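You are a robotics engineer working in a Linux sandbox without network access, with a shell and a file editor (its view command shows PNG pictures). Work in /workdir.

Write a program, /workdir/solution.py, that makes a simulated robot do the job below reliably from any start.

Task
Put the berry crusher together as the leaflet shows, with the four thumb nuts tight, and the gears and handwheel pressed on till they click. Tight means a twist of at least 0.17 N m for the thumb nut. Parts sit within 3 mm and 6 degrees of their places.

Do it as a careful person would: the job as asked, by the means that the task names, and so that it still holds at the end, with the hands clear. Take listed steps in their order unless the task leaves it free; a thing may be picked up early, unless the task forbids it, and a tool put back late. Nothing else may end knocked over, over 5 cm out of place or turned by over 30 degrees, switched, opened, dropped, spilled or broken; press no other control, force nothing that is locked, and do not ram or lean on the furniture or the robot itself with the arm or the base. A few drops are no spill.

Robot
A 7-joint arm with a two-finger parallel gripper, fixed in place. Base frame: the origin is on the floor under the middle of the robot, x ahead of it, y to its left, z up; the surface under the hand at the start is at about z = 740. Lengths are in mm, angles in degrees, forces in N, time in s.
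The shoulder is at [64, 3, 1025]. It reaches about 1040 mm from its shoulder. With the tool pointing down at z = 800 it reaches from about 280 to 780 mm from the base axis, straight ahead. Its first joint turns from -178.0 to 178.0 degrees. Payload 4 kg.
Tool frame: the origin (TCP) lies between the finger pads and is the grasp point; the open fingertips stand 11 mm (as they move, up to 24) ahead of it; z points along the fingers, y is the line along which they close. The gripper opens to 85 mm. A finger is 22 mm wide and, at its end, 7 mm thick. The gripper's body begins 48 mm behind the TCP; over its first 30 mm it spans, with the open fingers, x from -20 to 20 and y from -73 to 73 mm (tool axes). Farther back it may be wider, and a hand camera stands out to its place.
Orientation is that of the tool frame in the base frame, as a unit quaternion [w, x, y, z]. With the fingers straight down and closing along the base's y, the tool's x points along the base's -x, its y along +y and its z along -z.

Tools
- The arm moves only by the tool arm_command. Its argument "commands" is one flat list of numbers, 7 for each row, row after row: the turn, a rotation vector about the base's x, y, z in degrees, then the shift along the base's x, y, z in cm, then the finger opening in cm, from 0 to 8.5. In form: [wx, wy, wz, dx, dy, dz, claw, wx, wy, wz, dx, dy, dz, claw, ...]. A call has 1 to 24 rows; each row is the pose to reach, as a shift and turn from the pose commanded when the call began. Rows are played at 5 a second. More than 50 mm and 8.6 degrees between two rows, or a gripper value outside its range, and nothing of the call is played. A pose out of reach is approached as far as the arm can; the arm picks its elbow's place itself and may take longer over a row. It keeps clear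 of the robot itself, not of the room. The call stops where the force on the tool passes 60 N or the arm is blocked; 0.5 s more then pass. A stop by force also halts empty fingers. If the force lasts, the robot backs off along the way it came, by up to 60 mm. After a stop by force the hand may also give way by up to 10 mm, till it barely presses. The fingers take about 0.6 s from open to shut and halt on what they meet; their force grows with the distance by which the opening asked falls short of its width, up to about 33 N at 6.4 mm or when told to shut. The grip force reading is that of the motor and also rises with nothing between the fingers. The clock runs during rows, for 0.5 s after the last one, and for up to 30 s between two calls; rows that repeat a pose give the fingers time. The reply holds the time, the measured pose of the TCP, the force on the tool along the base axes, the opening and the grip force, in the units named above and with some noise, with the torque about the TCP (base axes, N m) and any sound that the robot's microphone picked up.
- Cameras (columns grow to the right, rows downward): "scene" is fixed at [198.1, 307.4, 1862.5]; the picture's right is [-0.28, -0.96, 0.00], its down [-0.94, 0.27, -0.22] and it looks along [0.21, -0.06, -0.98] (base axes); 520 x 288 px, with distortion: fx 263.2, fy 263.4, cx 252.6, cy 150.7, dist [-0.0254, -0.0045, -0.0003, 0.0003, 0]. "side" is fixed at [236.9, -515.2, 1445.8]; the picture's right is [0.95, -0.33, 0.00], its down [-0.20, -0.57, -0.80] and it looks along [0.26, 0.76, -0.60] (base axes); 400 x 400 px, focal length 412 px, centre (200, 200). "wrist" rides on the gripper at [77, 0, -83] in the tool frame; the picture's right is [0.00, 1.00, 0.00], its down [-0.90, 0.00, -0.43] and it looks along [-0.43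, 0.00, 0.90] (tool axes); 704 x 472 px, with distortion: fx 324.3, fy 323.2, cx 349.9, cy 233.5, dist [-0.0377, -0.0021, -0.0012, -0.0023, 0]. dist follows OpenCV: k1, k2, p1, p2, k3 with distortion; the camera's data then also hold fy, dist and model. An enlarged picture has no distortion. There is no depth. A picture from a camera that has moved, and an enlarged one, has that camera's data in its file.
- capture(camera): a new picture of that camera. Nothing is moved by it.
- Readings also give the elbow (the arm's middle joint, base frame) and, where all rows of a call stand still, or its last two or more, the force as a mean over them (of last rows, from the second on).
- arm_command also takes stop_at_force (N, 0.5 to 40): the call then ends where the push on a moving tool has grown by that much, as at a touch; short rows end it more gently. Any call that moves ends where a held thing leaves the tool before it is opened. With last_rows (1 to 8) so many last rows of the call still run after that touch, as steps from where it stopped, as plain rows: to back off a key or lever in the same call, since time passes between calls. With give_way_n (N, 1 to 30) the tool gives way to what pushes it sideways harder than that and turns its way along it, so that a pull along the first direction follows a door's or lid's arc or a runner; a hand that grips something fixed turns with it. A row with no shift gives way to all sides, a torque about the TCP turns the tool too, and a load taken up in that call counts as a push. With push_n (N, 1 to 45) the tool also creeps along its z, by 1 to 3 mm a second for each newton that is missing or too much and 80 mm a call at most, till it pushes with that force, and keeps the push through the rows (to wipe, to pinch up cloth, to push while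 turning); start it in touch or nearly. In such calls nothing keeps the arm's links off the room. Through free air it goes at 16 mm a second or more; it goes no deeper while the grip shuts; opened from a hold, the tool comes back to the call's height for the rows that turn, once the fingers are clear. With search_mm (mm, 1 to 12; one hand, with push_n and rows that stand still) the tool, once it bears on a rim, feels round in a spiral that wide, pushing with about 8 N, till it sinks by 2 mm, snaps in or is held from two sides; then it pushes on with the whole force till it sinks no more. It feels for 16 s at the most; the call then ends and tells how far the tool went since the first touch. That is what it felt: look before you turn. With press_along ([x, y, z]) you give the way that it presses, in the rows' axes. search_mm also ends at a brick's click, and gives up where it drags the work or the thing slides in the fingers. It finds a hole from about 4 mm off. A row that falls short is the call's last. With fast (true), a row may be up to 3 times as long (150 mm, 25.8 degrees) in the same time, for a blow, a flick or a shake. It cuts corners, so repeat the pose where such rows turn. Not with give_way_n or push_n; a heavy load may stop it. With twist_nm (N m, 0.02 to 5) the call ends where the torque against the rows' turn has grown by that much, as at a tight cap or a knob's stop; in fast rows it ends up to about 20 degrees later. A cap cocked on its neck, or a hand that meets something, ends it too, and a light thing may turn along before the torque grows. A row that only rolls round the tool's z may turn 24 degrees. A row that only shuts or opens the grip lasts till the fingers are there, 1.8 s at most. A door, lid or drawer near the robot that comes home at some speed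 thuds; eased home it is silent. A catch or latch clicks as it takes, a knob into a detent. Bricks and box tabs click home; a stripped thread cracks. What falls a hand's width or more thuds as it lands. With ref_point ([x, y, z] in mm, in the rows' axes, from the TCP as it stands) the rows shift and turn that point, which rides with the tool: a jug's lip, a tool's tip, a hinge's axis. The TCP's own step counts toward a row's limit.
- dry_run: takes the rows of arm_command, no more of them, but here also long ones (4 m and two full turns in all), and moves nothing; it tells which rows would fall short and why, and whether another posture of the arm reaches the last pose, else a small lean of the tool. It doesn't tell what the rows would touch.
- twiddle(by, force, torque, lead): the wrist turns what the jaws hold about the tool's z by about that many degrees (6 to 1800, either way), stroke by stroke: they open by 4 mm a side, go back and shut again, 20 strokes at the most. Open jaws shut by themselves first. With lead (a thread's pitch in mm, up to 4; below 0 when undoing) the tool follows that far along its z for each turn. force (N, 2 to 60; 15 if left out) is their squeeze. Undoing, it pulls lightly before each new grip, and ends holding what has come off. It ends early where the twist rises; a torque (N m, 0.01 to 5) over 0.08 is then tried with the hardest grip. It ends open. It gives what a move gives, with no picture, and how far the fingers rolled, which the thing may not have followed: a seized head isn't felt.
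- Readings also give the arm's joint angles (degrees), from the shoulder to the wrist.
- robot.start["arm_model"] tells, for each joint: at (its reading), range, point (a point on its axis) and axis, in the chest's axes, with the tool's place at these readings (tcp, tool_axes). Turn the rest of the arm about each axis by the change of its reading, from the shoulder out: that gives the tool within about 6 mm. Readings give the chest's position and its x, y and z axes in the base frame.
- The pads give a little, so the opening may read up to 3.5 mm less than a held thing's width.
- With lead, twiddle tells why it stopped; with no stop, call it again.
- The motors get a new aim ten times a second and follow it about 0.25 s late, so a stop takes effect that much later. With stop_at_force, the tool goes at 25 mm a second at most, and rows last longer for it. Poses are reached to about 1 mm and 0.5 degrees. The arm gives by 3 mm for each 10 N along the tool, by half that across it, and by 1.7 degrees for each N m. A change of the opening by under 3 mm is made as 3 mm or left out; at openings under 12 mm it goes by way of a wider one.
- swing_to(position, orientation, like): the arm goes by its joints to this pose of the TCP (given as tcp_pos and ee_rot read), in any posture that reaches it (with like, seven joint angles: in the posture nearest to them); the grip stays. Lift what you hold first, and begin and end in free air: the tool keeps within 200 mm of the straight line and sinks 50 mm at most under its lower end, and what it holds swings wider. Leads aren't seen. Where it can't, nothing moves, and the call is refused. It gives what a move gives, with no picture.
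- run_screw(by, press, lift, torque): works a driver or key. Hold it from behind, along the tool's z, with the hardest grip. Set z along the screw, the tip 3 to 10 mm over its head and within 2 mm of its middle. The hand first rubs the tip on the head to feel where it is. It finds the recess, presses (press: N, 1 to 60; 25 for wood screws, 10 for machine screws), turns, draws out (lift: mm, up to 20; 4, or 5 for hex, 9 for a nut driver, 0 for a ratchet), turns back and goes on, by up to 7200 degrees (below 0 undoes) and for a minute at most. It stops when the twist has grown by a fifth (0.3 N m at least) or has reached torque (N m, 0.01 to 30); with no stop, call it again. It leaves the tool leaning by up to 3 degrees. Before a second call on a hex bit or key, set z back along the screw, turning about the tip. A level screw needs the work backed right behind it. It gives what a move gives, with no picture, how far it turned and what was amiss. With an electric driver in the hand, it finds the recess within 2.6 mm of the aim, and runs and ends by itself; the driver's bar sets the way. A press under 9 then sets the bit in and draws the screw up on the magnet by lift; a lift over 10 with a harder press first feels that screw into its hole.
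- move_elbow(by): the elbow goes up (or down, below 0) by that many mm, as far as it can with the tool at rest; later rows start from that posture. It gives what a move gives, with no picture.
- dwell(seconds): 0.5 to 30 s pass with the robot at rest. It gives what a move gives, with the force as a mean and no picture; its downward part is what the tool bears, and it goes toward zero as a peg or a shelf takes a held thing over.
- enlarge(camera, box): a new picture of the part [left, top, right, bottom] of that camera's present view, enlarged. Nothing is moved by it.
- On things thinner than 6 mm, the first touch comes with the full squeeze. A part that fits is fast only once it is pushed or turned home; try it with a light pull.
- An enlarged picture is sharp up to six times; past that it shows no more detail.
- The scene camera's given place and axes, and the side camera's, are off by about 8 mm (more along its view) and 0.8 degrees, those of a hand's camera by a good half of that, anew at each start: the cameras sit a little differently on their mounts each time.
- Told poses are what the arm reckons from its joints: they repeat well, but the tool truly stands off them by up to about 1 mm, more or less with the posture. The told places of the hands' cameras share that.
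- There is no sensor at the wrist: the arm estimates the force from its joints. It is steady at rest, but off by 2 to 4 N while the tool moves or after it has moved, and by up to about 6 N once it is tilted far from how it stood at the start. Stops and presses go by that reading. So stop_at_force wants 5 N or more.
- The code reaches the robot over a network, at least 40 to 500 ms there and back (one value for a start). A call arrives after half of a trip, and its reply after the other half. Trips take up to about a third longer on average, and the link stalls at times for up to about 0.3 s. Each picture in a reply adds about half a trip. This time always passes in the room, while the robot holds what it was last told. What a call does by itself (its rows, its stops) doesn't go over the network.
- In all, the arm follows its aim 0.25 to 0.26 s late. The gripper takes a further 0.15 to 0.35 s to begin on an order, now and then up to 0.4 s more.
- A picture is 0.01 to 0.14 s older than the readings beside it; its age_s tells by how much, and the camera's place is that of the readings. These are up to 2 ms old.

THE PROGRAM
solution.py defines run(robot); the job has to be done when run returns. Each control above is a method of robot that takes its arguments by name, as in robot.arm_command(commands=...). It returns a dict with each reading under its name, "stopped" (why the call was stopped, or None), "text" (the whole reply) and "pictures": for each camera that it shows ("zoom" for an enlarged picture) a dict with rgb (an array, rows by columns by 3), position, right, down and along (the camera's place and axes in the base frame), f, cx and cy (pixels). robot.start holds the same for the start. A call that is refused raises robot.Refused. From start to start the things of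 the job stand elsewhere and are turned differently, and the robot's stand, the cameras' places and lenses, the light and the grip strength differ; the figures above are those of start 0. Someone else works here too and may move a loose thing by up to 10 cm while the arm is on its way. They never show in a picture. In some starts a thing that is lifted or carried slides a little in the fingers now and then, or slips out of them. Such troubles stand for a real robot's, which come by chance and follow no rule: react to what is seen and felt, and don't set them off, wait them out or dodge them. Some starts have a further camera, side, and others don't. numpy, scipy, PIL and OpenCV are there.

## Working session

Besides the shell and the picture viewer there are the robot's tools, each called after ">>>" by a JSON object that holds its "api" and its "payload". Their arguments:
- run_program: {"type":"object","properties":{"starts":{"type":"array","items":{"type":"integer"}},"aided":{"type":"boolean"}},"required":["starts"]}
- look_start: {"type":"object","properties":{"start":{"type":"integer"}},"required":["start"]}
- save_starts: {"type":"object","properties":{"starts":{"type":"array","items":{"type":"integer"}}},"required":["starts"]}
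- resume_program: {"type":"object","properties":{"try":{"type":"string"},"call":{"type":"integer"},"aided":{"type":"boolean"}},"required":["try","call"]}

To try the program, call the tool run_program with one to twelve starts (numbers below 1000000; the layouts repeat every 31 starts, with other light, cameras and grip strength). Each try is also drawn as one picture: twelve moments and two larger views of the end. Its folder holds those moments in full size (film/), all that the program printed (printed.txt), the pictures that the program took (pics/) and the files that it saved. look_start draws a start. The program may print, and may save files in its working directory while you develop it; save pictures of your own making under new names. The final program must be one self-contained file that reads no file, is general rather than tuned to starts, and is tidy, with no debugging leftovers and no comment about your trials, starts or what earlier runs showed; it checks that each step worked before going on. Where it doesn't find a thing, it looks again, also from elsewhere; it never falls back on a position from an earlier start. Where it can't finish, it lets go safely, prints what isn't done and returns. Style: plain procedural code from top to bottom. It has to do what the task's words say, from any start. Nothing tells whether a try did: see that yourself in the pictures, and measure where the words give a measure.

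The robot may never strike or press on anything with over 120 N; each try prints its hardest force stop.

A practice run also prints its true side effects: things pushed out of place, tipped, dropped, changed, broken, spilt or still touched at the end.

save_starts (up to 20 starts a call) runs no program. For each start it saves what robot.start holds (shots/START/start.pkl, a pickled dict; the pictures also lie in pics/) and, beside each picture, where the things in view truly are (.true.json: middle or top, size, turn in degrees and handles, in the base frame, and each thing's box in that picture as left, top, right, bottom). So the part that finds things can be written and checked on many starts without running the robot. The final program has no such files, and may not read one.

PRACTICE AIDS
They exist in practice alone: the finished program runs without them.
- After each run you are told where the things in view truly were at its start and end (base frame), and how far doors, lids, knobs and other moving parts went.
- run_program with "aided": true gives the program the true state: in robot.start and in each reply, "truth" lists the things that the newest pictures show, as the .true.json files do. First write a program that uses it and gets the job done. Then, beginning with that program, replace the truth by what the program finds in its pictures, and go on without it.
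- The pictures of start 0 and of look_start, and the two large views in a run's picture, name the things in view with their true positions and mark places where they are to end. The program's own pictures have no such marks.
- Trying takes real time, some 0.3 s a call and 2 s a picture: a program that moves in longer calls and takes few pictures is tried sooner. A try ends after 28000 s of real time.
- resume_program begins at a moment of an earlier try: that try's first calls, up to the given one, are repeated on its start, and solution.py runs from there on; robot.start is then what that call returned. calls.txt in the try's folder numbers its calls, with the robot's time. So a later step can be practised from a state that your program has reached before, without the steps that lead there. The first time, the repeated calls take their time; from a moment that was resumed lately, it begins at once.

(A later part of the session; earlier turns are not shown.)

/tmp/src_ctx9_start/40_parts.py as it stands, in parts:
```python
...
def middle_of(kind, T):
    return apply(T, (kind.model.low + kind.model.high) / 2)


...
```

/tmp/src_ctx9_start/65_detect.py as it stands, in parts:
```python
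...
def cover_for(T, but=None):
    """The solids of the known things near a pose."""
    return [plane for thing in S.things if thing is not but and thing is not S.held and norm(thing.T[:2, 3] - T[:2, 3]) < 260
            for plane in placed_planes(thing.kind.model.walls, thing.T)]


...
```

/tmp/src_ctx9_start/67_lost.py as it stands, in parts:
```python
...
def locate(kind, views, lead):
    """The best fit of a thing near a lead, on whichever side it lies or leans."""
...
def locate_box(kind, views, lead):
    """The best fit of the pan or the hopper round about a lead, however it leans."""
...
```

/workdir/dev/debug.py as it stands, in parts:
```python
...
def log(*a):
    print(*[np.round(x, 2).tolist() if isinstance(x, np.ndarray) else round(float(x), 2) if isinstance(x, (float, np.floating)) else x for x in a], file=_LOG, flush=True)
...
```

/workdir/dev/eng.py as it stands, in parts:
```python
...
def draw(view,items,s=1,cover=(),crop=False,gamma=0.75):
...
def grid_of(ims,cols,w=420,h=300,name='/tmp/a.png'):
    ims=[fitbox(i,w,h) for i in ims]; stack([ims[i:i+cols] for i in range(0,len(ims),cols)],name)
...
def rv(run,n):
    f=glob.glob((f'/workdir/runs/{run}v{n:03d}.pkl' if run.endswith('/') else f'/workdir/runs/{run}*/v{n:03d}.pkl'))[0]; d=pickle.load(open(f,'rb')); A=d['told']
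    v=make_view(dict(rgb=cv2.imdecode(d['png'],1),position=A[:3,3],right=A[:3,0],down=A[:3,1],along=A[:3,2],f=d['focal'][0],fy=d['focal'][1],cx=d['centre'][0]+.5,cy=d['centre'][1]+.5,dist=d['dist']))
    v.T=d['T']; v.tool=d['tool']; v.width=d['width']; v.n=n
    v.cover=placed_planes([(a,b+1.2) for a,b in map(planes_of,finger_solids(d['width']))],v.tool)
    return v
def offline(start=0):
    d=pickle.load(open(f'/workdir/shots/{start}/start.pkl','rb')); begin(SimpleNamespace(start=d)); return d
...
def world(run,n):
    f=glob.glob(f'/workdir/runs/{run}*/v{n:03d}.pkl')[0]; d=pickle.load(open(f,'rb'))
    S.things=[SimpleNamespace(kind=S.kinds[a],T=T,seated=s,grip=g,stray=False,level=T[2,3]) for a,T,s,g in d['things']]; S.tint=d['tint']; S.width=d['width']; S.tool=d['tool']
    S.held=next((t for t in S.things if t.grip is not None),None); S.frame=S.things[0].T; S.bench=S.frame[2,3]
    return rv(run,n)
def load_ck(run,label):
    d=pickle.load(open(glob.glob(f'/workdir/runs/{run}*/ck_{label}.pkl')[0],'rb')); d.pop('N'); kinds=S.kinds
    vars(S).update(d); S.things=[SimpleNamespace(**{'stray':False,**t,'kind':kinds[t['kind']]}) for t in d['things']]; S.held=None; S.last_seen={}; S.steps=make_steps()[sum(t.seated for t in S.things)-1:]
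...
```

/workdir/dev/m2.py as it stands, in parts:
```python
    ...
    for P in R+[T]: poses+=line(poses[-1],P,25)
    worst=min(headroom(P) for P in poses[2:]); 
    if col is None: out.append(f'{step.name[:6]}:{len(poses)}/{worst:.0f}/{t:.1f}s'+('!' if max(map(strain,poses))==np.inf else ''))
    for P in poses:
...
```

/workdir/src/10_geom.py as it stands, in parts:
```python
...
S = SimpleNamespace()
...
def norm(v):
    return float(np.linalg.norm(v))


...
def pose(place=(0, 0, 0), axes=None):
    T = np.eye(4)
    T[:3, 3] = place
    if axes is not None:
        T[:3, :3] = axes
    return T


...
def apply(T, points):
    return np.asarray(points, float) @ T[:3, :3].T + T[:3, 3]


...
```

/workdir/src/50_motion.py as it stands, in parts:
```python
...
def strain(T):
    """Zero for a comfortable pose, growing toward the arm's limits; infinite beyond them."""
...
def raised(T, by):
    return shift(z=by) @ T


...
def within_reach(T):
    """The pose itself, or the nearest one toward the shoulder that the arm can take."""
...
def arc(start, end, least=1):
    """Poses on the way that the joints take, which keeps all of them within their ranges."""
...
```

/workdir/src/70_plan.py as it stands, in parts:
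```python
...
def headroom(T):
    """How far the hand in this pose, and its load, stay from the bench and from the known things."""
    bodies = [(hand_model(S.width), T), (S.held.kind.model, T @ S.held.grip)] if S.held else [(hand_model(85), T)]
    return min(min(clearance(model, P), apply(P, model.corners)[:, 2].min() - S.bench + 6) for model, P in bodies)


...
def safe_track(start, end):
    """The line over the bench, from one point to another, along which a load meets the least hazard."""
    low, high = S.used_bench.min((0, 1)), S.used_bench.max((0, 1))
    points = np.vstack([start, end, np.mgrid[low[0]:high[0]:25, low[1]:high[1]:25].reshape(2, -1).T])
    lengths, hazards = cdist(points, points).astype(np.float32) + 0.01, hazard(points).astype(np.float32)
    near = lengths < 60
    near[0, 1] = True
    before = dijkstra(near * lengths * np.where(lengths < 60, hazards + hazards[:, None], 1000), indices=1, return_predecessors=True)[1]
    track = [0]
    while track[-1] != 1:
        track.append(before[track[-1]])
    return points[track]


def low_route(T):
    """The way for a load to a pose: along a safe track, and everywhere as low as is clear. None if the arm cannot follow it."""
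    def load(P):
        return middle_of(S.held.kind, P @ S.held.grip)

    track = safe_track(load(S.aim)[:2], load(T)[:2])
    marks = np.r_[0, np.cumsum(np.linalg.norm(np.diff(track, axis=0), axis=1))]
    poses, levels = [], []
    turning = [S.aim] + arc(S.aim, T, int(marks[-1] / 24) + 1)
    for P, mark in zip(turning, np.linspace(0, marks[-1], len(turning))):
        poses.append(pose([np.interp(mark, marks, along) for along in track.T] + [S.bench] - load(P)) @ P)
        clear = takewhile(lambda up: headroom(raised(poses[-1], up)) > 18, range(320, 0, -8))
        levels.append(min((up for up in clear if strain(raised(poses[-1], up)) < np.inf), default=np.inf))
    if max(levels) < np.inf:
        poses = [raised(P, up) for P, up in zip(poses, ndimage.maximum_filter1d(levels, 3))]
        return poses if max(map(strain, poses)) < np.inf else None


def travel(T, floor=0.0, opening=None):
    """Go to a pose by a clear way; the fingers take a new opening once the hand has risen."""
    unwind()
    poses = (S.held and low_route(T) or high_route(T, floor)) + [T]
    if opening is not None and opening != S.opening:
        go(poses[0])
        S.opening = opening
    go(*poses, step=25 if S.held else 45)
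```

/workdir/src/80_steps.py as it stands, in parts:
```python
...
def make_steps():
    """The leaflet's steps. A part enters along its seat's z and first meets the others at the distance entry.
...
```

```bash
cd /workdir && python3 - <<'EOF'
s=open('src/70_plan.py').read()
i=s.index('def low_route(T):'); j=s.index('def travel(')
new='''def lowest_rise(T):
    """The least rise of a pose at which the hand and its load are clear of things, as they are all the way above."""
    poses = ((up, within_reach(raised(T, up))) for up in range(320, 0, -8))
    clear = takewhile(lambda entry: headroom(entry[1]) > 18, poses)
    return min(((strain(P) == np.inf, up) for up, P in clear), default=(True, 320))[1]


def low_route(T):
    """The way for a load to a pose: along a safe track, and everywhere as low as is clear. None if the arm cannot follow it."""
    def load(P):
        return middle_of(S.held.kind, P @ S.held.grip)

    track = safe_track(load(S.aim)[:2], load(T)[:2])
    marks = np.r_[0, np.cumsum(np.linalg.norm(np.diff(track, axis=0), axis=1))]
    poses = [S.aim] + arc(S.aim, T, int(marks[-1] / 24) + 1)
    poses = [pose([np.interp(mark, marks, along) for along in track.T] + [S.bench] - load(P)) @ P
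             for P, mark in zip(poses, np.linspace(0, marks[-1], len(poses)))]
    rises = ndimage.maximum_filter1d([lowest_rise(P) for P in poses], 3)
    poses = [within_reach(raised(P, up)) for P, up in zip(poses, rises)]
    easy = [P for P in poses if strain(P) < np.inf]
    return easy if len(easy) > len(poses) - 3 and min(map(headroom, poses)) > 18 else None


'''
open('src/70_plan.py','w').write(s[:i]+new+s[j:])
s=open('dev/m2.py').read()
s=s.replace("worst=min(headroom(P) for P in poses[2:]); ","hs=[headroom(P) for P in poses[2:]]; worst=min(hs); at=int(np.argmin(hs))+2")
s=s.replace("{worst:.0f}/","{worst:.0f}'+(f'@{at}' if worst<15 else '')+f'/")
open('dev/m2.py','w').write(s)
EOF
(python3 dev/m2.py 0 022_start0 022_start32 022_start33 022_start34 022_start36 > /tmp/o1.txt & python3 dev/m2.py 0 022_start37 022_start40 022_start42 022_start43 022_start8 > /tmp/o2.txt; wait); cat /tmp/o1.txt /tmp/o2.txt | sed 's/\/[0-9.]*s//g'
```

```text
022_start0 pan:34/10@33 bearin:22/12@21 bearin:23/12@22 bearin:41/12@40 bearin:41/11@2 blue r:22/18 red ro:24/18 guard:45/5@44 guard:37/5@36 bar:36/18 bar:32/18 nut:47/18 nut:30/18 nut:23/19 nut:26/19 blue g:26/4@25 red ge:24/18 wheel:64/19 hopper:48/18
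022_start32 pan:30/10@29 bearin:36/12@35 bearin:19/12@18 bearin:36/12@35 blue r:21/18 red ro:22/18 guard:38/5@37 guard:34/5@33 bar:30/19 bar:25/15@2 nut:33/18 nut:32/19 nut:39/18 blue g:30/2@29 red ge:25/19 wheel:65/19 hopper:27/25
022_start33 pan:36/10@35 bearin:29/12@28 bearin:21/12@20 bearin:24/12@23 bearin:44/12@43 blue r:19/18 red ro:32/18 guard:44/5@43 guard:38/5@37 bar:29/19 bar:21/22 nut:44/18 nut:34/19 nut:44/6@2 blue g:29/12@28 red ge:32/19 wheel:16/19 hopper:30/18
022_start34 pan:33/10@32 bearin:16/12@15 bearin:20/12@19 bearin:26/12@25 bearin:26/12@25 blue r:21/18 red ro:31/18 guard:35/5@34 guard:29/5@28 bar:32/19 bar:33/18 nut:23/19 nut:26/19 nut:27/19 nut:23/19 blue g:24/12@23 red ge:31/19 wheel:19/18 hopper:37/18
022_start36 pan:31/10@30 bearin:23/12@22 bearin:21/12@20 bearin:21/12@20 bearin:44/12@43 blue r:20/18 red ro:27/18 guard:37/5@36 guard:34/5@33 bar:32/19 bar:23/10@2 nut:36/19 nut:24/19 nut:14/14@2 blue g:26/12@25 red ge:64/18 wheel:39/19 hopper:26/18
022_start37 pan:44/10@43 bearin:29/12@28 bearin:29/12@28 bearin:42/12@41 bearin:42/12@41 blue r:21/18 red ro:79/18 guard:37/5@36 guard:38/5@37 bar:33/19 bar:27/19 nut:43/18 nut:20/19 nut:36/18 nut:22/17 blue g:25/9@24 red ge:36/7@35 wheel:25/19 hopper:44/23
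022_start40 pan:33/10@32 bearin:32/12@31 bearin:21/12@20 bearin:33/12@32 bearin:21/12@20 blue r:20/18 red ro:22/18 guard:37/5@36 guard:34/5@33 bar:39/19 bar:40/18 nut:53/18 nut:33/19 nut:24/17 nut:20/19 blue g:27/12@26 red ge:28/15@27 wheel:29/19 hopper:27/18
022_start42 pan:34/10@33 bearin:17/12@16 bearin:25/12@24 bearin:44/12@43 bearin:21/12@20 blue r:22/18 red ro:21/18 guard:36/5@35 guard:32/5@31 bar:30/13@2 bar:34/18 nut:44/18
022_start43 pan:32/10@31 bearin:26/12@25 bearin:27/12@26 bearin:30/12@29 blue r:22/18 red ro:23/18 guard:40/5@39 guard:34/5@33 bar:27/19 bar:60/18 nut:44/19 nut:35/19 nut:27/19 nut:27/19 blue g:25/12@24 red ge:23/17 wheel:55/19
022_start8 pan:32/10@31 bearin:20/12@19 bearin:31/12@30 bearin:48/12@47 bearin:26/12@25 blue r:21/18 red ro:21/18 guard:42/5@41 guard:36/5@35 bar:32/19 bar:37/18 nut:47/18 nut:34/18 nut:22/19 nut:21/19 blue g:32/12@31 red ge:28/18 wheel:20/18 hopper:34/18
```

```bash
cd /workdir && sed -i 's/hazards\[:, None\], 1000), indices=1, return_predecessors=True)\[1\]/hazards[:, None], 1000), False, 1, return_predecessors=True)[1]/' src/70_plan.py && for r in 024_start72 024_start75; do echo == $r; grep -nE "FOUND|locate|box |TROUBLE|## |PLAN|ASIDE|SHOVE" runs/$r/log.txt | tail -42 | cut -c1-150; done
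```

```text
== 024_start72
1342:   locate nut [-630.0, 155.0, 9.0] [(11, 0.5, [-0.1, -1.0, -0.3]), (10, 0.5, [0.0, -1.0, -0.3]), (10, 0.5, [0.0, -1.0, -0.3]), (5, 0.46, [-0.2, -
1343:   locate nut [-621.0, 51.0, 17.0] [(2, 0.41, [0.1, -1.0, -0.2]), (2, 0.41, [0.1, -1.0, -0.2]), (2, 0.41, [0.1, -1.0, -0.2]), (1, 0.4, [-0.0, -1.
1356:   locate nut [-609.0, 280.0, 136.0] [(7, 0.55, [-0.4, -0.2, -0.9]), (7, 0.55, [-0.4, -0.3, -0.9]), (6, 0.54, [0.3, -0.4, 0.9]), (2, 0.46, [0.3, 
1357:   locate nut [-511.0, 148.0, 9.0] [(1, 0.43, [0.2, -0.9, 0.2]), (0, 0.41, [0.2, -0.9, 0.3]), (0, 0.41, [0.2, -0.9, 0.3]), (0, 0.38, [-0.4, -0.9,
1358:   locate nut [-620.0, 61.0, 9.0] [(20, 0.72, [0.3, -0.7, -0.6]), (15, 0.66, [-0.0, -0.8, 0.7]), (15, 0.66, [-0.1, -0.7, 0.7]), (14, 0.65, [-0.1,
1359:   locate nut [-639.0, 209.0, 19.0] [(0, 0.38, [0.1, -1.0, -0.1]), (0, 0.38, [0.3, -0.9, -0.1]), (0, 0.38, [0.3, -0.9, -0.1]), (0, 0.37, [-0.0, -
1363:   locate nut [152.0, 254.0, 41.0] [(26, 0.66, [-0.1, -0.8, 0.6]), (25, 0.65, [-0.0, -0.8, 0.6]), (24, 0.61, [-0.0, -1.0, -0.1]), (23, 0.64, [-0.
1364:   locate nut [62.0, 417.0, 136.0] [(17, 0.74, [0.0, -1.0, -0.3]), (17, 0.74, [0.1, -1.0, -0.3]), (17, 0.74, [0.1, -1.0, -0.3]), (16, 0.72, [0.1,
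1365:   locate nut [24.0, 199.0, 9.0] [(17, 0.82, [-0.3, 0.0, 0.9]), (16, 0.81, [-0.4, 0.0, 0.9]), (16, 0.81, [-0.4, 0.0, 0.9]), (13, 0.64, [-0.1, -0.
1366:   locate nut [35.0, 194.0, 9.0] [(8, 0.64, [-0.1, -0.7, 0.7]), (8, 0.83, [-0.5, -0.8, -0.4]), (8, 0.83, [-0.5, -0.8, -0.4]), (8, 0.58, [0.4, -0.
1367:   locate nut [113.0, 312.0, 21.0] [(25, 0.82, [0.0, -1.0, -0.3]), (24, 0.81, [0.0, -1.0, -0.3]), (7, 0.58, [-0.3, -0.9, 0.3]), (7, 0.59, [0.0, -
1371:   locate nut [-629.0, 119.0, 90.0] [(0, 0.33, [-0.0, -1.0, 0.1]), (-2, 0.28, [0.3, -1.0, -0.1]), (-2, 0.28, [-0.3, -0.9, 0.1]), (-2, 0.28, [0.2,
1372:   locate nut [-633.0, 19.0, 9.0] [(2, 0.41, [0.1, -1.0, -0.1]), (1, 0.41, [0.0, -1.0, -0.1]), (1, 0.4, [0.0, -1.0, -0.1]), (1, 0.39, [0.3, -1.0,
1373:   locate nut [-633.0, -3.0, 9.0] [(1, 0.4, [0.4, -0.9, -0.1]), (1, 0.39, [0.6, -0.8, -0.1]), (0, 0.38, [0.2, -1.0, -0.1]), (0, 0.38, [0.3, -0.9,
1374:   locate nut [-636.0, 9.0, 25.0] [(3, 0.43, [0.0, -1.0, -0.1]), (2, 0.42, [0.1, -1.0, -0.1]), (2, 0.42, [0.1, -1.0, -0.1]), (2, 0.41, [0.1, -1.0
1380:   locate nut [-62.0, 42.0, 103.0] [(9, 0.52, [0.2, -0.7, 0.7]), (9, 0.52, [-0.0, -1.0, 0.3]), (3, 0.53, [0.3, 0.0, 1.0]), (2, 0.48, [0.1, -1.0, 
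1381:   locate nut [57.0, 47.0, 94.0] [(19, 0.93, [0.8, -0.6, -0.2]), (18, 0.9, [0.6, -0.8, -0.2]), (14, 0.86, [-0.3, -0.9, 0.2]), (13, 0.85, [-0.1, -
1382:   locate nut [-67.0, 10.0, 112.0] [(8, 0.51, [0.0, -0.8, 0.7]), (8, 0.5, [0.0, -0.8, 0.7]), (8, 0.5, [0.0, -0.8, 0.7]), (6, 0.59, [0.2, 0.0, 1.0
1383:   locate nut [-109.0, 35.0, 9.0] [(30, 1.0, [-0.3, -0.9, -0.0]), (30, 1.0, [-0.3, -0.9, -0.0]), (23, 0.81, [0.0, -1.0, 0.0]), (23, 0.81, [-0.1, 
1384:   locate nut [-44.0, 139.0, 9.0] [(-8, 0.11, [-0.2, -0.9, 0.4]), (-8, 0.11, [-0.2, -0.9, 0.4]), (-8, 0.1, [-0.2, -0.8, 0.6]), (-10, 0.1, [-0.0, 
1385:   locate nut [-0.0, -0.0, 9.0] [(4, 0.86, [0.3, -0.9, -0.4]), (3, 0.67, [0.4, -0.9, 0.0]), (3, 0.67, [0.4, -0.9, 0.0]), (2, 0.73, [-0.1, 0.1, 1.
1399:   locate nut [-634.0, -112.0, 9.0] [(2, 0.41, [0.0, -1.0, 0.0]), (1, 0.4, [-0.0, -1.0, 0.0]), (1, 0.39, [-0.0, -1.0, -0.2]), (1, 0.39, [-0.0, -1
1400:   locate nut [-633.0, -150.0, 9.0] [(5, 0.46, [0.0, -1.0, 0.0]), (3, 0.44, [-0.1, -1.0, 0.0]), (3, 0.44, [-0.1, -1.0, 0.0]), (2, 0.42, [-0.0, -1
1401:   locate nut [-631.0, -215.0, 22.0] [(3, 0.44, [0.0, -1.0, 0.0]), (0, 0.38, [-0.1, -1.0, -0.2]), (0, 0.38, [-0.1, -1.0, -0.2]), (0, 0.34, [-0.3,
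1405:   locate nut [153.0, 255.0, 44.0] [(22, 0.61, [0.1, -0.8, 0.5]), (20, 0.6, [0.0, -0.8, 0.5]), (20, 0.6, [0.0, -0.8, 0.5]), (19, 0.61, [-0.1, -0.
1406:   locate nut [61.0, 420.0, 136.0] [(17, 0.71, [0.7, -0.6, 0.3]), (13, 0.69, [-0.6, -0.7, -0.3]), (13, 0.65, [0.6, -0.8, 0.3]), (3, 0.52, [-0.7, 
1407:   locate nut [35.0, 195.0, 9.0] [(11, 0.58, [-0.0, -1.0, 0.0]), (10, 0.62, [0.2, -0.0, 1.0]), (9, 0.61, [-0.2, -1.0, 0.3]), (9, 0.69, [0.4, -0.9
1408:   locate nut [115.0, 319.0, 20.0] [(24, 0.81, [0.1, -1.0, -0.3]), (23, 0.8, [0.0, -1.0, -0.3]), (22, 0.79, [0.2, -0.9, -0.3]), (15, 0.66, [0.3, 
1412:   locate nut [-629.0, 148.0, 63.0] [(0, 0.36, [0.0, -1.0, -0.1]), (0, 0.35, [-0.2, -1.0, 0.1]), (0, 0.34, [0.1, -1.0, -0.1]), (0, 0.34, [-0.0, -
1413:   locate nut [-631.0, -5.0, 12.0] [(7, 0.48, [0.1, -1.0, -0.2]), (7, 0.48, [0.3, -0.9, -0.2]), (5, 0.46, [0.1, -1.0, -0.2]), (4, 0.45, [0.3, -0.
1414:   locate nut [-632.0, 70.0, 13.0] [(16, 0.54, [0.1, -1.0, -0.2]), (7, 0.47, [0.1, -1.0, -0.2]), (5, 0.46, [-0.0, -1.0, -0.1]), (4, 0.46, [0.4, -
1415:   locate nut [-635.0, 153.0, 9.0] [(15, 0.54, [-0.0, -1.0, -0.1]), (13, 0.53, [0.0, -1.0, -0.1]), (12, 0.53, [-0.2, -1.0, -0.1]), (8, 0.49, [0.3
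1416:   locate nut [-632.0, 15.0, 9.0] [(3, 0.44, [0.2, -1.0, -0.1]), (3, 0.43, [0.3, -0.9, -0.2]), (2, 0.42, [0.0, -1.0, -0.1]), (2, 0.41, [0.3, -0.9
1417:   locate nut [-626.0, 4.0, 27.0] [(8, 0.48, [0.1, -1.0, -0.2]), (5, 0.46, [0.4, -0.9, -0.2]), (4, 0.45, [0.2, -1.0, -0.1]), (3, 0.44, [-0.0, -1.
1422:   locate nut [-63.0, 42.0, 104.0] [(6, 0.58, [0.1, -0.9, 0.4]), (6, 0.59, [-0.1, -0.9, -0.3]), (5, 0.47, [-0.8, -0.6, 0.2]), (3, 0.53, [0.0, -0.
1423:   locate nut [56.0, 48.0, 92.0] [(20, 0.92, [0.2, -1.0, -0.2]), (18, 0.9, [0.4, -0.9, -0.2]), (15, 0.92, [-0.0, -1.0, 0.2]), (15, 0.87, [-0.0, -
1424:   locate nut [-66.0, 10.0, 111.0] [(7, 0.5, [0.0, -0.7, 0.7]), (7, 0.49, [-0.0, -0.8, 0.7]), (6, 0.64, [0.0, -0.1, 1.0]), (6, 0.55, [0.1, -1.0, 
1425:   locate nut [-110.0, 36.0, 9.0] [(22, 0.77, [-0.1, -1.0, 0.0]), (21, 0.77, [-0.1, -1.0, 0.0]), (21, 0.77, [-0.1, -1.0, 0.0]), (20, 0.76, [0.0, 
1426:   locate nut [-42.0, 138.0, 9.0] [(0, 0.33, [-0.7, 0.7, 0.1]), (-1, 0.26, [0.5, 0.4, 0.8]), (-2, 0.22, [0.6, 0.4, 0.6]), (-2, 0.22, [-0.8, 0.4, 
1427:   locate nut [-0.0, -0.0, 9.0] [(13, 0.88, [0.1, -1.0, -0.2]), (6, 0.6, [0.2, -1.0, 0.2]), (3, 0.69, [-0.3, -0.9, 0.1]), (2, 0.66, [0.2, -1.0, 0
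1438:TROUBLE the hand did not get through (out of reach) 85.1 [-569.5, -338.34, 342.12] [110.0, 54.0, -46.0, 21.0, 38.0, 110.0, 96.0]
1439:## FAILED nut the hand did not get through (out of reach)
== 024_start75
710:   locate bar [-364.0, 162.0, 20.0] [(-6, 0.15, [-1.0, -0.0, 0.1]), (-6, 0.15, [0.1, -0.1, -1.0]), (-8, 0.08, [-1.0, 0.0, 0.0]), (-10, 0.12, [0.4,
711:   locate bar [-483.0, 96.0, 11.0] [(0, 0.0, [0.0, 0.0, 1.0]), (0, 0.0, [-0.2, 0.1, 1.0]), (0, 0.0, [0.0, 0.0, 1.0]), (0, 0.0, [0.1, 0.2, 1.0])]
712:   locate bar [-400.0, 172.0, 11.0] [(0, 0.0, [-0.0, 0.3, -0.9]), (0, 0.0, [-0.0, 0.3, 1.0]), (0, 0.0, [-0.0, 0.3, -0.9]), (0, 0.0, [0.9, 0.3, -0.
713:   locate bar [-381.0, 191.0, 22.0] [(-9, 0.16, [-0.9, -0.4, -0.2]), (-9, 0.16, [0.2, -0.1, -1.0]), (-10, 0.16, [0.2, 0.1, -1.0]), (-11, 0.11, [0.
719:   locate bar [341.0, 74.0, 7.0] [(-5, 0.25, [-1.0, 0.2, -0.2]), (-5, 0.23, [-0.1, 0.2, -1.0]), (-6, 0.23, [0.0, 0.3, -1.0]), (-7, 0.22, [-1.0, 0.
720:   locate bar [242.0, 172.0, 11.0] [(18, 0.68, [-1.0, 0.0, 0.1]), (17, 0.6, [1.0, 0.1, -0.1]), (17, 0.6, [1.0, 0.1, -0.1]), (15, 0.8, [-1.0, 0.1, 
721:   locate bar [269.0, 157.0, 11.0] [(3, 0.44, [0.6, -0.7, 0.4]), (2, 0.44, [0.7, -0.5, 0.4]), (1, 0.4, [-0.1, -0.2, 1.0]), (0, 0.38, [-0.8, -0.5, 
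722:   locate bar [323.0, 164.0, 22.0] [(15, 0.55, [0.0, -0.0, -1.0]), (13, 0.54, [0.1, 0.0, -1.0]), (12, 0.62, [0.2, -0.0, -1.0]), (12, 0.62, [0.2, -
727:   locate bar [-90.0, -69.0, 11.0] [(7, 0.54, [-1.0, 0.0, 0.0]), (7, 0.54, [-1.0, 0.0, 0.0]), (4, 0.51, [-1.0, -0.0, -0.0]), (4, 0.5, [-1.0, 0.2, 
728:   locate bar [96.0, -17.0, 11.0] [(25, 0.98, [1.0, -0.1, -0.0]), (25, 0.98, [1.0, -0.1, -0.0]), (17, 1.0, [-1.0, 0.0, 0.0]), (15, 0.82, [0.0, 0.2
729:   locate bar [0.0, 0.0, 11.0] [(8, 0.72, [-0.2, 0.2, -1.0]), (5, 0.7, [-0.2, 0.2, -1.0]), (5, 0.61, [0.2, 0.1, 1.0]), (5, 0.72, [1.0, 0.1, -0.2])
730:FOUND bar [-3.82, -2.54, 56.45] [-0.18, 0.16, -0.97] 0.72
731:SHOVE bar None
732:TROUBLE the bar cannot be reached 85.0 [40.61, -38.9, 283.26] [44.0, 28.0, 19.0, 76.0, -19.0, 72.0, -85.0]
736:   locate bar [-88.0, -69.0, 11.0] [(5, 0.5, [-1.0, -0.0, -0.0]), (2, 0.46, [-1.0, -0.1, -0.0]), (2, 0.43, [1.0, -0.2, 0.0]), (1, 0.43, [-1.0, -0.
737:   locate bar [97.0, -16.0, 11.0] [(34, 0.98, [-1.0, -0.1, -0.0]), (11, 0.71, [-1.0, -0.0, 0.1]), (9, 0.66, [1.0, -0.0, -0.0]), (4, 0.57, [-0.0, -
738:   locate bar [-4.0, -3.0, 56.0] [(11, 0.69, [-0.9, -0.2, 0.3]), (10, 0.67, [0.2, -0.1, 1.0]), (9, 0.78, [1.0, -0.0, -0.2]), (8, 0.68, [0.2, -0.0,
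739:FOUND bar [7.26, -5.17, 62.23] [-0.95, -0.15, 0.28] 0.69
740:SHOVE bar None
741:TROUBLE the bar cannot be reached 85.0 [36.53, -42.6, 284.86] [43.0, 27.0, 17.0, 76.0, -18.0, 71.0, -86.0]
745:   locate bar [-94.0, -69.0, 11.0] [(2, 0.44, [1.0, 0.0, -0.0]), (1, 0.42, [1.0, 0.0, -0.0]), (1, 0.4, [-0.1, 0.2, -1.0]), (0, 0.37, [0.1, 0.2, 1.
746:   locate bar [-106.0, 5.0, 11.0] [(6, 0.68, [-0.0, -0.0, 1.0]), (4, 0.66, [-0.0, 0.0, 1.0]), (4, 0.67, [-0.0, -0.0, -1.0]), (3, 0.82, [0.0, -0.3,
747:   locate bar [7.0, -5.0, 62.0] [(11, 0.82, [1.0, 0.0, 0.0]), (11, 0.77, [-1.0, 0.0, 0.0]), (9, 0.74, [0.1, -0.0, -1.0]), (9, 0.73, [0.1, 0.0, -1.
748:FOUND bar [8.81, -7.12, 67.74] [-0.96, -0.14, 0.26] 0.63
749:SHOVE bar None
750:TROUBLE the bar cannot be reached 85.0 [46.65, -44.46, 284.06] [42.0, 28.0, 16.0, 76.0, -18.0, 72.0, -85.0]
755:   locate bar [-93.0, -68.0, 11.0] [(2, 0.45, [1.0, -0.2, -0.1]), (1, 0.44, [-1.0, -0.2, 0.1]), (1, 0.43, [-1.0, -0.2, 0.1]), (0, 0.36, [-1.0, -0.
756:   locate bar [-104.0, 6.0, 11.0] [(20, 1.0, [-0.3, 0.0, 0.9]), (19, 1.0, [-0.9, 0.0, -0.4]), (19, 1.0, [-0.1, 0.0, 1.0]), (18, 1.0, [1.0, 0.0, 0.
757:   locate bar [9.0, -7.0, 68.0] [(14, 0.84, [-1.0, 0.0, 0.0]), (12, 0.83, [1.0, 0.0, -0.0]), (12, 0.83, [1.0, 0.0, -0.0]), (10, 0.71, [-1.0, 0.0, 
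758:FOUND bar [8.26, 5.59, 66.38] [-1.0, 0.02, 0.01] 0.84
759:SHOVE bar None
760:TROUBLE the bar cannot be reached 85.0 [48.44, -47.63, 284.46] [41.0, 27.0, 15.0, 77.0, -16.0, 71.0, -87.0]
764:   locate bar [-103.0, 3.0, 11.0] [(19, 1.0, [-1.0, 0.0, -0.0]), (18, 1.0, [1.0, 0.0, 0.0]), (18, 1.0, [1.0, 0.0, 0.0]), (14, 1.0, [-1.0, 0.0, -0.
765:   locate bar [-89.0, -68.0, 11.0] [(0, 0.34, [-1.0, -0.2, -0.0]), (0, 0.31, [-1.0, -0.1, 0.0]), (0, 0.28, [1.0, -0.2, -0.1]), (0, 0.28, [1.0, -0.
766:   locate bar [8.0, 6.0, 66.0] [(16, 0.79, [-1.0, 0.1, 0.2]), (13, 0.79, [-1.0, -0.0, 0.2]), (9, 0.77, [-1.0, 0.1, 0.2]), (9, 0.77, [-1.0, 0.1, 0.
767:FOUND bar [7.93, 16.27, 60.58] [-0.97, 0.13, 0.22] 0.79
768:SHOVE bar None
769:TROUBLE the bar cannot be reached 85.0 [47.66, -34.91, 284.26] [39.0, 28.0, 12.0, 74.0, -15.0, 71.0, -88.0]
773:FOUND bar [7.79, 15.34, 58.74] [-0.97, 0.13, 0.22] 0.76
774:SHOVE bar None
775:TROUBLE the bar cannot be reached 85.0 [47.46, -23.45, 284.86] [36.0, 30.0, 6.0, 72.0, -12.0, 72.0, -91.0]
776:## FAILED bar the bar cannot be reached
```

```bash
cd /workdir && cat > /tmp/ev.py <<'EOF'
import glob,re,collections
R=collections.defaultdict(list)
for f in sorted(glob.glob('runs/02[1-4]*/log.txt')):
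    L=open(f).read().split('\n')
    for i,l in enumerate(L):
        m=re.match(r'FOUND (.*?) \[(.*?)\] \[(.*?)\] ([\d.]+)',l)
        if not m: continue
        kind,met=m[1],float(m[4]); ev=None
        for k in range(i-1,max(i-9,0),-1):
            mm=re.search(r'(?:locate|box) '+kind+r'.*?\[\((-?\d+), ([\d.]+)',L[k])
            if mm and abs(float(mm[2])-met)<0.011: ev=int(mm[1]); break
            if 'view' in L[k]: break
        res='?'
        for k in range(i+1,min(i+40,len(L))):
            if L[k].startswith('  closed'): res='ok' if float(L[k].split()[1])>1 else 'EMPTY'; break
            if L[k].startswith('TROUBLE'): res='X'; break
            if L[k].startswith('SHOVE'): res='S'; break
        R[kind].append((ev if ev is not None else -1,met,res,f[5:8]+f[14:16]))
for k,v in R.items(): print(k,' '.join(f'{e}/{m}{"" if r=="ok" else r+"("+n+")"}' for e,m,r,n in sorted(v) if e>=0))
EOF
python3 /tmp/ev.py
```

```text
bearing 90/0.79 110/0.76 118/0.81 123/0.84 134/0.89S(02495) 151/0.82S(02477) 165/0.89 173/0.85 174/0.85S(02493) 196/0.86 201/0.87 206/0.87 212/0.88 227/0.9 241/0.92
guard 34/0.71 40/0.76 41/0.88?(02474) 47/0.78 66/0.88 73/0.88
bar 7/0.96X(02475) 8/0.72S(02475) 11/0.69S(02475) 14/0.84S(02475) 16/0.79S(02475) 17/0.61X(02475) 23/0.9S(02475) 26/0.92S(02475) 34/0.88X(02475) 42/0.8S(02475) 79/0.74 144/0.87
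nut 10/0.62X(02472) 14/0.67X(02472) 28/0.81S(02472) 111/0.83 122/0.91 124/0.83
red gear 138/0.85S(02476) 170/0.82
red roller 35/0.61 37/0.63 40/0.64 45/0.64 48/0.69 57/0.71 59/0.7
blue gear 204/0.82 222/0.86 226/0.86 250/0.85
wheel 156/0.7EMPTY(02243) 157/0.68EMPTY(02243) 157/0.69EMPTY(02243) 162/0.69EMPTY(02243) 163/0.7EMPTY(02243) 164/0.69X(02243) 165/0.7 169/0.7EMPTY(02243) 176/0.75S(02494) 177/0.72EMPTY(02243) 187/0.73EMPTY(02243) 189/0.72X(02243) 189/0.81 193/0.75X(02494) 194/0.76S(02494) 198/0.76 200/0.73EMPTY(02243) 241/0.77 251/0.76 260/0.8 287/0.79X(02364) 301/0.79 305/0.81 325/0.81 326/0.81 327/0.81 342/0.84 352/0.83 358/0.85 377/0.84
blue roller 13/0.56S(02476) 33/0.64 35/0.62S(02476) 39/0.64S(02476) 40/0.64S(02476) 40/0.64S(02476) 42/0.65S(02476) 45/0.66S(02476) 51/0.68 51/0.68 52/0.68 52/0.71
pan 3/0.51S(02474) 7/0.53X(02364) 7/0.54X(02364) 9/0.55X(02364) 15/0.61S(02474) 15/0.63S(02474) 15/0.63S(02474) 18/0.64S(02474) 18/0.64S(02474) 19/0.63S(02474) 19/0.65S(02474) 20/0.66S(02474) 22/0.62S(02474) 24/0.69S(02474) 26/0.69S(02474) 30/0.71S(02474) 59/0.72 66/0.79 71/0.78 74/0.76 78/0.8 80/0.77 86/0.78 98/0.83 101/0.82 105/0.85 116/0.86 125/0.91 128/0.89
hopper 2/0.46X(02371) 3/0.51X(02368) 6/0.48S(02362) 11/0.56EMPTY(02369) 37/0.73S(02366) 46/0.68 66/0.82 70/0.77 90/0.83 98/0.8 99/0.82S(02364) 99/0.85 108/0.88 112/0.85 114/0.81S(02364) 120/0.81 121/0.85S(02366) 122/0.85S(02366) 122/0.85S(02366)
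```

```bash
cd /workdir && cat > /tmp/w.py <<'EOF'
exec(open('dev/eng.py').read())
offline(0)
true=dict(bearing=90,guard=34,bar=79,nut=111,wheel=156,pan=59,hopper=46); true.update({'red gear':138,'blue gear':204,'red roller':35,'blue roller':33})
false=dict(bar=42,nut=30,pan=30,hopper=37); false['blue roller']=13
for n,k in S.kinds.items():
    m=k.model; v=SimpleNamespace()
    sharp=m.weights[~m.smooth].sum()
    print(n,len(m.points),round(m.weights.sum()),round(sharp),'true',round(true.get(n,0)/sharp,2),'false',round(false.get(n,0)/sharp,2))
EOF
python3 /tmp/w.py; grep -n "FOUND bar" -B4 runs/024_start75/log.txt | cut -c1-170 | head -60
```

```text
frame 3464 1884 1323 true 0.0 false 0.0
leaflet 180 30 30 true 0.0 false 0.0
red roller 1896 1034 288 true 0.12 false 0.0
blue roller 1680 867 240 true 0.14 false 0.05
wheel 1500 1399 892 true 0.17 false 0.0
hopper 1076 344 344 true 0.13 false 0.11
pan 750 338 187 true 0.32 false 0.16
guard 340 126 126 true 0.27 false 0.0
bar 508 288 288 true 0.27 false 0.15
blue gear 799 764 512 true 0.4 false 0.0
red gear 610 586 376 true 0.37 false 0.0
bearing 508 369 369 true 0.24 false 0.0
nut 648 610 232 true 0.48 false 0.13
rack 336 137 137 true 0.0 false 0.0
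409-   view 157 call 443
410-   locate bar [11.0, 283.0, 21.0] [(32, 0.76, [-0.9, 0.1, 0.3]), (27, 0.73, [-0.9, 0.1, 0.3]), (21, 0.64, [0.9, 0.1, -0.3]), (21, 0.63, [0.9, 0.1, -0.3])]
411-   locate bar [-9.0, 337.0, 137.0] [(-1, 0.29, [1.0, -0.1, 0.0]), (-1, 0.28, [-0.4, -0.1, -0.9]), (-1, 0.28, [-0.5, -0.1, -0.9]), (-1, 0.27, [1.0, -0.1, 0.0])]
412-   locate bar [-16.0, 93.0, 11.0] [(42, 0.8, [-1.0, -0.1, -0.1]), (42, 0.8, [-1.0, -0.1, -0.1]), (24, 0.93, [0.9, 0.5, 0.2]), (19, 0.82, [1.0, -0.0, 0.2])]
413:FOUND bar [-19.46, 76.64, 17.5] [-0.98, -0.12, -0.14] 0.8
--
476-   view 195 call 531
477-   locate bar [11.0, 281.0, 20.0] [(25, 0.77, [-0.9, -0.0, 0.3]), (15, 0.61, [1.0, -0.0, -0.3]), (12, 0.64, [-0.9, 0.1, 0.3]), (9, 0.66, [-0.9, -0.0, 0.3])]
478-   locate bar [-10.0, 338.0, 137.0] [(-1, 0.3, [-0.0, -0.1, 1.0]), (-1, 0.29, [-0.0, -0.0, -1.0]), (-1, 0.29, [-0.0, -0.0, -1.0]), (-1, 0.28, [-1.0, 0.1, 0.1])]
479-   locate bar [9.0, 97.0, 11.0] [(26, 0.92, [-1.0, 0.0, 0.2]), (24, 0.78, [1.0, -0.0, -0.2]), (22, 0.86, [-0.2, -0.1, -1.0]), (22, 0.7, [0.8, -0.5, -0.2])]
480:FOUND bar [-1.6, 79.66, 38.38] [-0.99, 0.02, 0.16] 0.92
--
486-   locate bar [6.0, 250.0, 21.0] [(7, 0.53, [-1.0, -0.2, -0.2]), (4, 0.48, [0.2, -0.1, -1.0]), (4, 0.48, [0.2, -0.1, -1.0]), (3, 0.45, [-1.0, 0.1, 0.2])]
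487-   locate bar [108.0, -21.0, 11.0] [(4, 0.61, [0.1, 0.2, -1.0]), (2, 0.54, [0.2, 0.2, -1.0]), (1, 0.49, [0.0, 0.2, -1.0]), (1, 0.47, [-0.1, 0.2, 1.0])]
488-   locate bar [91.0, 170.0, 11.0] [(17, 0.61, [0.8, -0.2, -0.5]), (9, 0.54, [0.8, -0.3, -0.5]), (8, 0.53, [-0.5, -0.0, -0.9]), (6, 0.51, [-0.9, -0.1, 0.5])]
489-   locate bar [-2.0, 80.0, 38.0] [(2, 0.43, [-1.0, 0.0, -0.1]), (2, 0.42, [-1.0, 0.1, -0.1]), (2, 0.42, [-1.0, 0.1, -0.1]), (2, 0.42, [-1.0, 0.0, -0.1])]
490:FOUND bar [101.88, -26.19, 22.1] [0.1, 0.18, -0.98] 0.61
--
531-   view 220 call 595
532-   view 221 call 597
533-   there? hopper 0.65
534-   locate bar [-480.0, 105.0, 11.0] [(7, 0.96, [0.0, -0.0, -1.0]), (0, 0.0, [-0.0, 0.0, 1.0]), (0, 0.0, [-0.0, 0.3, 1.0]), (0, 0.0, [0.0, 0.0, 1.0])]
535:FOUND bar [-483.19, 96.6, 20.55] [0.01, -0.03, -1.0] 0.96
--
599-   locate bar [11.0, 283.0, 21.0] [(26, 0.77, [-1.0, 0.0, 0.3]), (24, 0.76, [-1.0, 0.0, 0.3]), (16, 0.61, [1.0, 0.0, -0.3]), (15, 0.6, [1.0, 0.0, -0.3])]
600-   locate bar [-9.0, 339.0, 137.0] [(5, 0.48, [0.7, 0.2, -0.7]), (3, 0.45, [0.7, 0.1, -0.7]), (3, 0.45, [-0.7, 0.2, 0.7]), (2, 0.43, [-0.7, 0.1, 0.7])]
601-   locate bar [20.0, 268.0, 11.0] [(15, 0.59, [-0.0, -0.2, -1.0]), (14, 0.58, [-0.0, -0.2, -1.0]), (14, 0.58, [-0.0, -0.2, -1.0]), (10, 0.52, [-1.0, -0.1, 0.0])]
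602-   locate bar [11.0, 97.0, 11.0] [(23, 0.9, [-1.0, -0.2, 0.2]), (20, 0.88, [-0.9, -0.3, 0.2]), (17, 0.72, [0.9, -0.4, -0.2]), (17, 0.72, [0.9, -0.4, -0.2])]
603:FOUND bar [18.86, 77.38, 24.14] [-0.96, -0.23, 0.18] 0.9
--
667-   view 298 call 782
668-   locate bar [11.0, 283.0, 20.0] [(33, 0.76, [-0.9, 0.1, 0.3]), (29, 0.74, [-0.9, 0.1, 0.3]), (17, 0.6, [0.9, 0.1, -0.3]), (12, 0.58, [-0.3, 0.2, -0.9])]
669-   locate bar [-10.0, 336.0, 138.0] [(-1, 0.29, [-0.3, -0.1, -0.9]), (-1, 0.28, [-0.3, -0.1, -0.9]), (-1, 0.28, [-0.0, -0.1, -1.0]), (-1, 0.27, [0.9, -0.1, -0.4])]
670-   locate bar [3.0, 96.0, 11.0] [(34, 0.88, [-0.8, -0.5, 0.1]), (26, 0.77, [0.9, -0.4, -0.1]), (21, 0.82, [-0.1, -0.4, -0.9]), (21, 0.9, [-1.0, -0.1, 0.2])]
671:FOUND bar [15.51, 81.88, 52.03] [-0.83, -0.54, 0.15] 0.88
--
726-   view 325 call 851
727-   locate bar [-90.0, -69.0, 11.0] [(7, 0.54, [-1.0, 0.0, 0.0]), (7, 0.54, [-1.0, 0.0, 0.0]), (4, 0.51, [-1.0, -0.0, -0.0]), (4, 0.5, [-1.0, 0.2, 0.0])]
728-   locate bar [96.0, -17.0, 11.0] [(25, 0.98, [1.0, -0.1, -0.0]), (25, 0.98, [1.0, -0.1, -0.0]), (17, 1.0, [-1.0, 0.0, 0.0]), (15, 0.82, [0.0, 0.2, 1.0])]
729-   locate bar [0.0, 0.0, 11.0] [(8, 0.72, [-0.2, 0.2, -1.0]), (5, 0.7, [-0.2, 0.2, -1.0]), (5, 0.61, [0.2, 0.1, 1.0]), (5, 0.72, [1.0, 0.1, -0.2])]
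730:FOUND bar [-3.82, -2.54, 56.45] [-0.18, 0.16, -0.97] 0.72
--
735-   view 328 call 861
736-   locate bar [-88.0, -69.0, 11.0] [(5, 0.5, [-1.0, -0.0, -0.0]), (2, 0.46, [-1.0, -0.1, -0.0]), (2, 0.43, [1.0, -0.2, 0.0]), (1, 0.43, [-1.0, -0.0, 0.0])]
737-   locate bar [97.0, -16.0, 11.0] [(34, 0.98, [-1.0, -0.1, -0.0]), (11, 0.71, [-1.0, -0.0, 0.1]), (9, 0.66, [1.0, -0.0, -0.0]), (4, 0.57, [-0.0, -0.0, -1.0])]
738-   locate bar [-4.0, -3.0, 56.0] [(11, 0.69, [-0.9, -0.2, 0.3]), (10, 0.67, [0.2, -0.1, 1.0]), (9, 0.78, [1.0, -0.0, -0.2]), (8, 0.68, [0.2, -0.0, 1.0])]
739:FOUND bar [7.26, -5.17, 62.23] [-0.95, -0.15, 0.28] 0.69
--
744-   view 331 call 871
745-   locate bar [-94.0, -69.0, 11.0] [(2, 0.44, [1.0, 0.0, -0.0]), (1, 0.42, [1.0, 0.0, -0.0]), (1, 0.4, [-0.1, 0.2, -1.0]), (0, 0.37, [0.1, 0.2, 1.0])]
746-   locate bar [-106.0, 5.0, 11.0] [(6, 0.68, [-0.0, -0.0, 1.0]), (4, 0.66, [-0.0, 0.0, 1.0]), (4, 0.67, [-0.0, -0.0, -1.0]), (3, 0.82, [0.0, -0.3, -1.0])]
747-   locate bar [7.0, -5.0, 62.0] [(11, 0.82, [1.0, 0.0, 0.0]), (11, 0.77, [-1.0, 0.0, 0.0]), (9, 0.74, [0.1, -0.0, -1.0]), (9, 0.73, [0.1, 0.0, -1.0])]
748:FOUND bar [8.81, -7.12, 67.74] [-0.96, -0.14, 0.26] 0.63
--
754-   there? nut 0.94
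755-   locate bar [-93.0, -68.0, 11.0] [(2, 0.45, [1.0, -0.2, -0.1]), (1, 0.44, [-1.0, -0.2, 0.1]), (1, 0.43, [-1.0, -0.2, 0.1]), (0, 0.36, [-1.0, -0.2, 0.0])]
756-   locate bar [-104.0, 6.0, 11.0] [(20, 1.0, [-0.3, 0.0, 0.9]), (19, 1.0, [-0.9, 0.0, -0.4]), (19, 1.0, [-0.1, 0.0, 1.0]), (18, 1.0, [1.0, 0.0, 0.1])]
757-   locate bar [9.0, -7.0, 68.0] [(14, 0.84, [-1.0, 0.0, 0.0]), (12, 0.83, [1.0, 0.0, -0.0]), (12, 0.83, [1.0, 0.0, -0.0]), (10, 0.71, [-1.0, 0.0, -0.0])]
758:FOUND bar [8.26, 5.59, 66.38] [-1.0, 0.02, 0.01] 0.84
--
```

```bash
cd /workdir && grep -n "## DROP" -A9 runs/024_start75/log.txt | tail -12 | cut -c1-200; grep -n "## DROP" -A12 runs/024_start74/log.txt | head -50| cut -c1-220
```

```text
349:## DROP bar natural [67.86, -0.86, 152.1] 22 26
350-TROUBLE injected 33.1 [67.71, -0.58, 179.56] [33.0, 44.0, -5.0, 66.0, 3.0, 71.0, 7.0]
351-   view 120 call 358
352-   view 121 call 361
353-   view 122 call 364
354-   locate bar [68.0, 105.0, 11.0] [(-3, 0.25, [-1.0, -0.1, -0.1]), (-3, 0.24, [-1.0, -0.1, -0.1]), (-3, 0.22, [0.1, 0.1, -1.0]), (-3, 0.24, [-1.0, -0.0, -0.0])]
355-   locate bar [127.0, 72.0, 11.0] [(-2, 0.28, [0.1, 0.0, -1.0]), (-2, 0.27, [-1.0, -0.1, -0.0]), (-2, 0.26, [0.1, 0.0, -1.0]), (-2, 0.26, [0.1, 0.0, -1.0])]
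356-   locate bar [67.0, -1.0, 163.0] [(0, 0.35, [-1.0, -0.0, -0.0]), (0, 0.34, [-1.0, -0.0, -0.0]), (0, 0.34, [-1.0, 0.0, -0.0]), (0, 0.34, [-1.0, 0.0, -0.0])]
357-   view 123 call 367
358-   view 124 call 369
67:## DROP pan natural [-55.6, -8.94, 161.99] 14 31
68-TROUBLE injected 16.8 [-123.53, -3.91, 207.16] [62.0, 35.0, 12.0, 77.0, -8.0, 69.0, -8.0]
69-   view 24 call 60
70-   view 25 call 62
71-   view 26 call 64
72-   there? wheel 0.8
73-   there? hopper 0.76
74-   there? guard 0.39
75-   there? bar 0.89
76-   there? bar 0.85
77-   there? blue gear 0.51
78-   there? red gear 0.59
79-   there? bearing 0.85
```

```bash
cd /workdir && cat > dev/l6.py <<'EOF'
exec(open('dev/eng.py').read())
offline(0); ims=[]
run,n,name,xyz='024_start75',120,'bar',(68,-1,152)
load_ck(run,'s0'); world(run,n); S.held=None; kind=S.kinds[name]; S.steps=make_steps()
G=pose(apply(S.frame,xyz),S.frame[:3,:3]); views=[rv(run,k) for k in range(n,n+3)]
t=time.time(); e,T,met=locate_box(kind,views,pose(middle_of(kind,G))); print(time.time()-t)
ims+=[draw(v,[(kind.model,T)],1,cover_for(T)) for v in views]
t=time.time(); e,T,met=locate(kind,views,pose(apply(S.frame,(68,-1,125)))); print(time.time()-t)
ims+=[draw(v,[(kind.model,T)],1,cover_for(T)) for v in views]
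grid_of(ims,3,600,420)
EOF
python3 dev/l6.py
```

```text
   box bar [(18, 0.85, [7.0, -27.0, 64.0], [-1.0, 0.3, 0.2]), (5, 0.48, [68.0, -0.0, 85.0], [-0.1, -0.0, 1.0]), (4, 0.48, [65.0, 0.0, 84.0], [-0.0, -0.0, 1.0])]
13.588361263275146
   locate bar [ 68.  -1. 125.] [(0, 0.35, [-0.1, 0.2, 1.0]), (0, 0.35, [-0.1, 0.2, 1.0]), (0, 0.34, [-0.0, 0.2, 1.0]), (0, 0.34, [0.1, 0.2, -1.0])]
15.755780220031738
```

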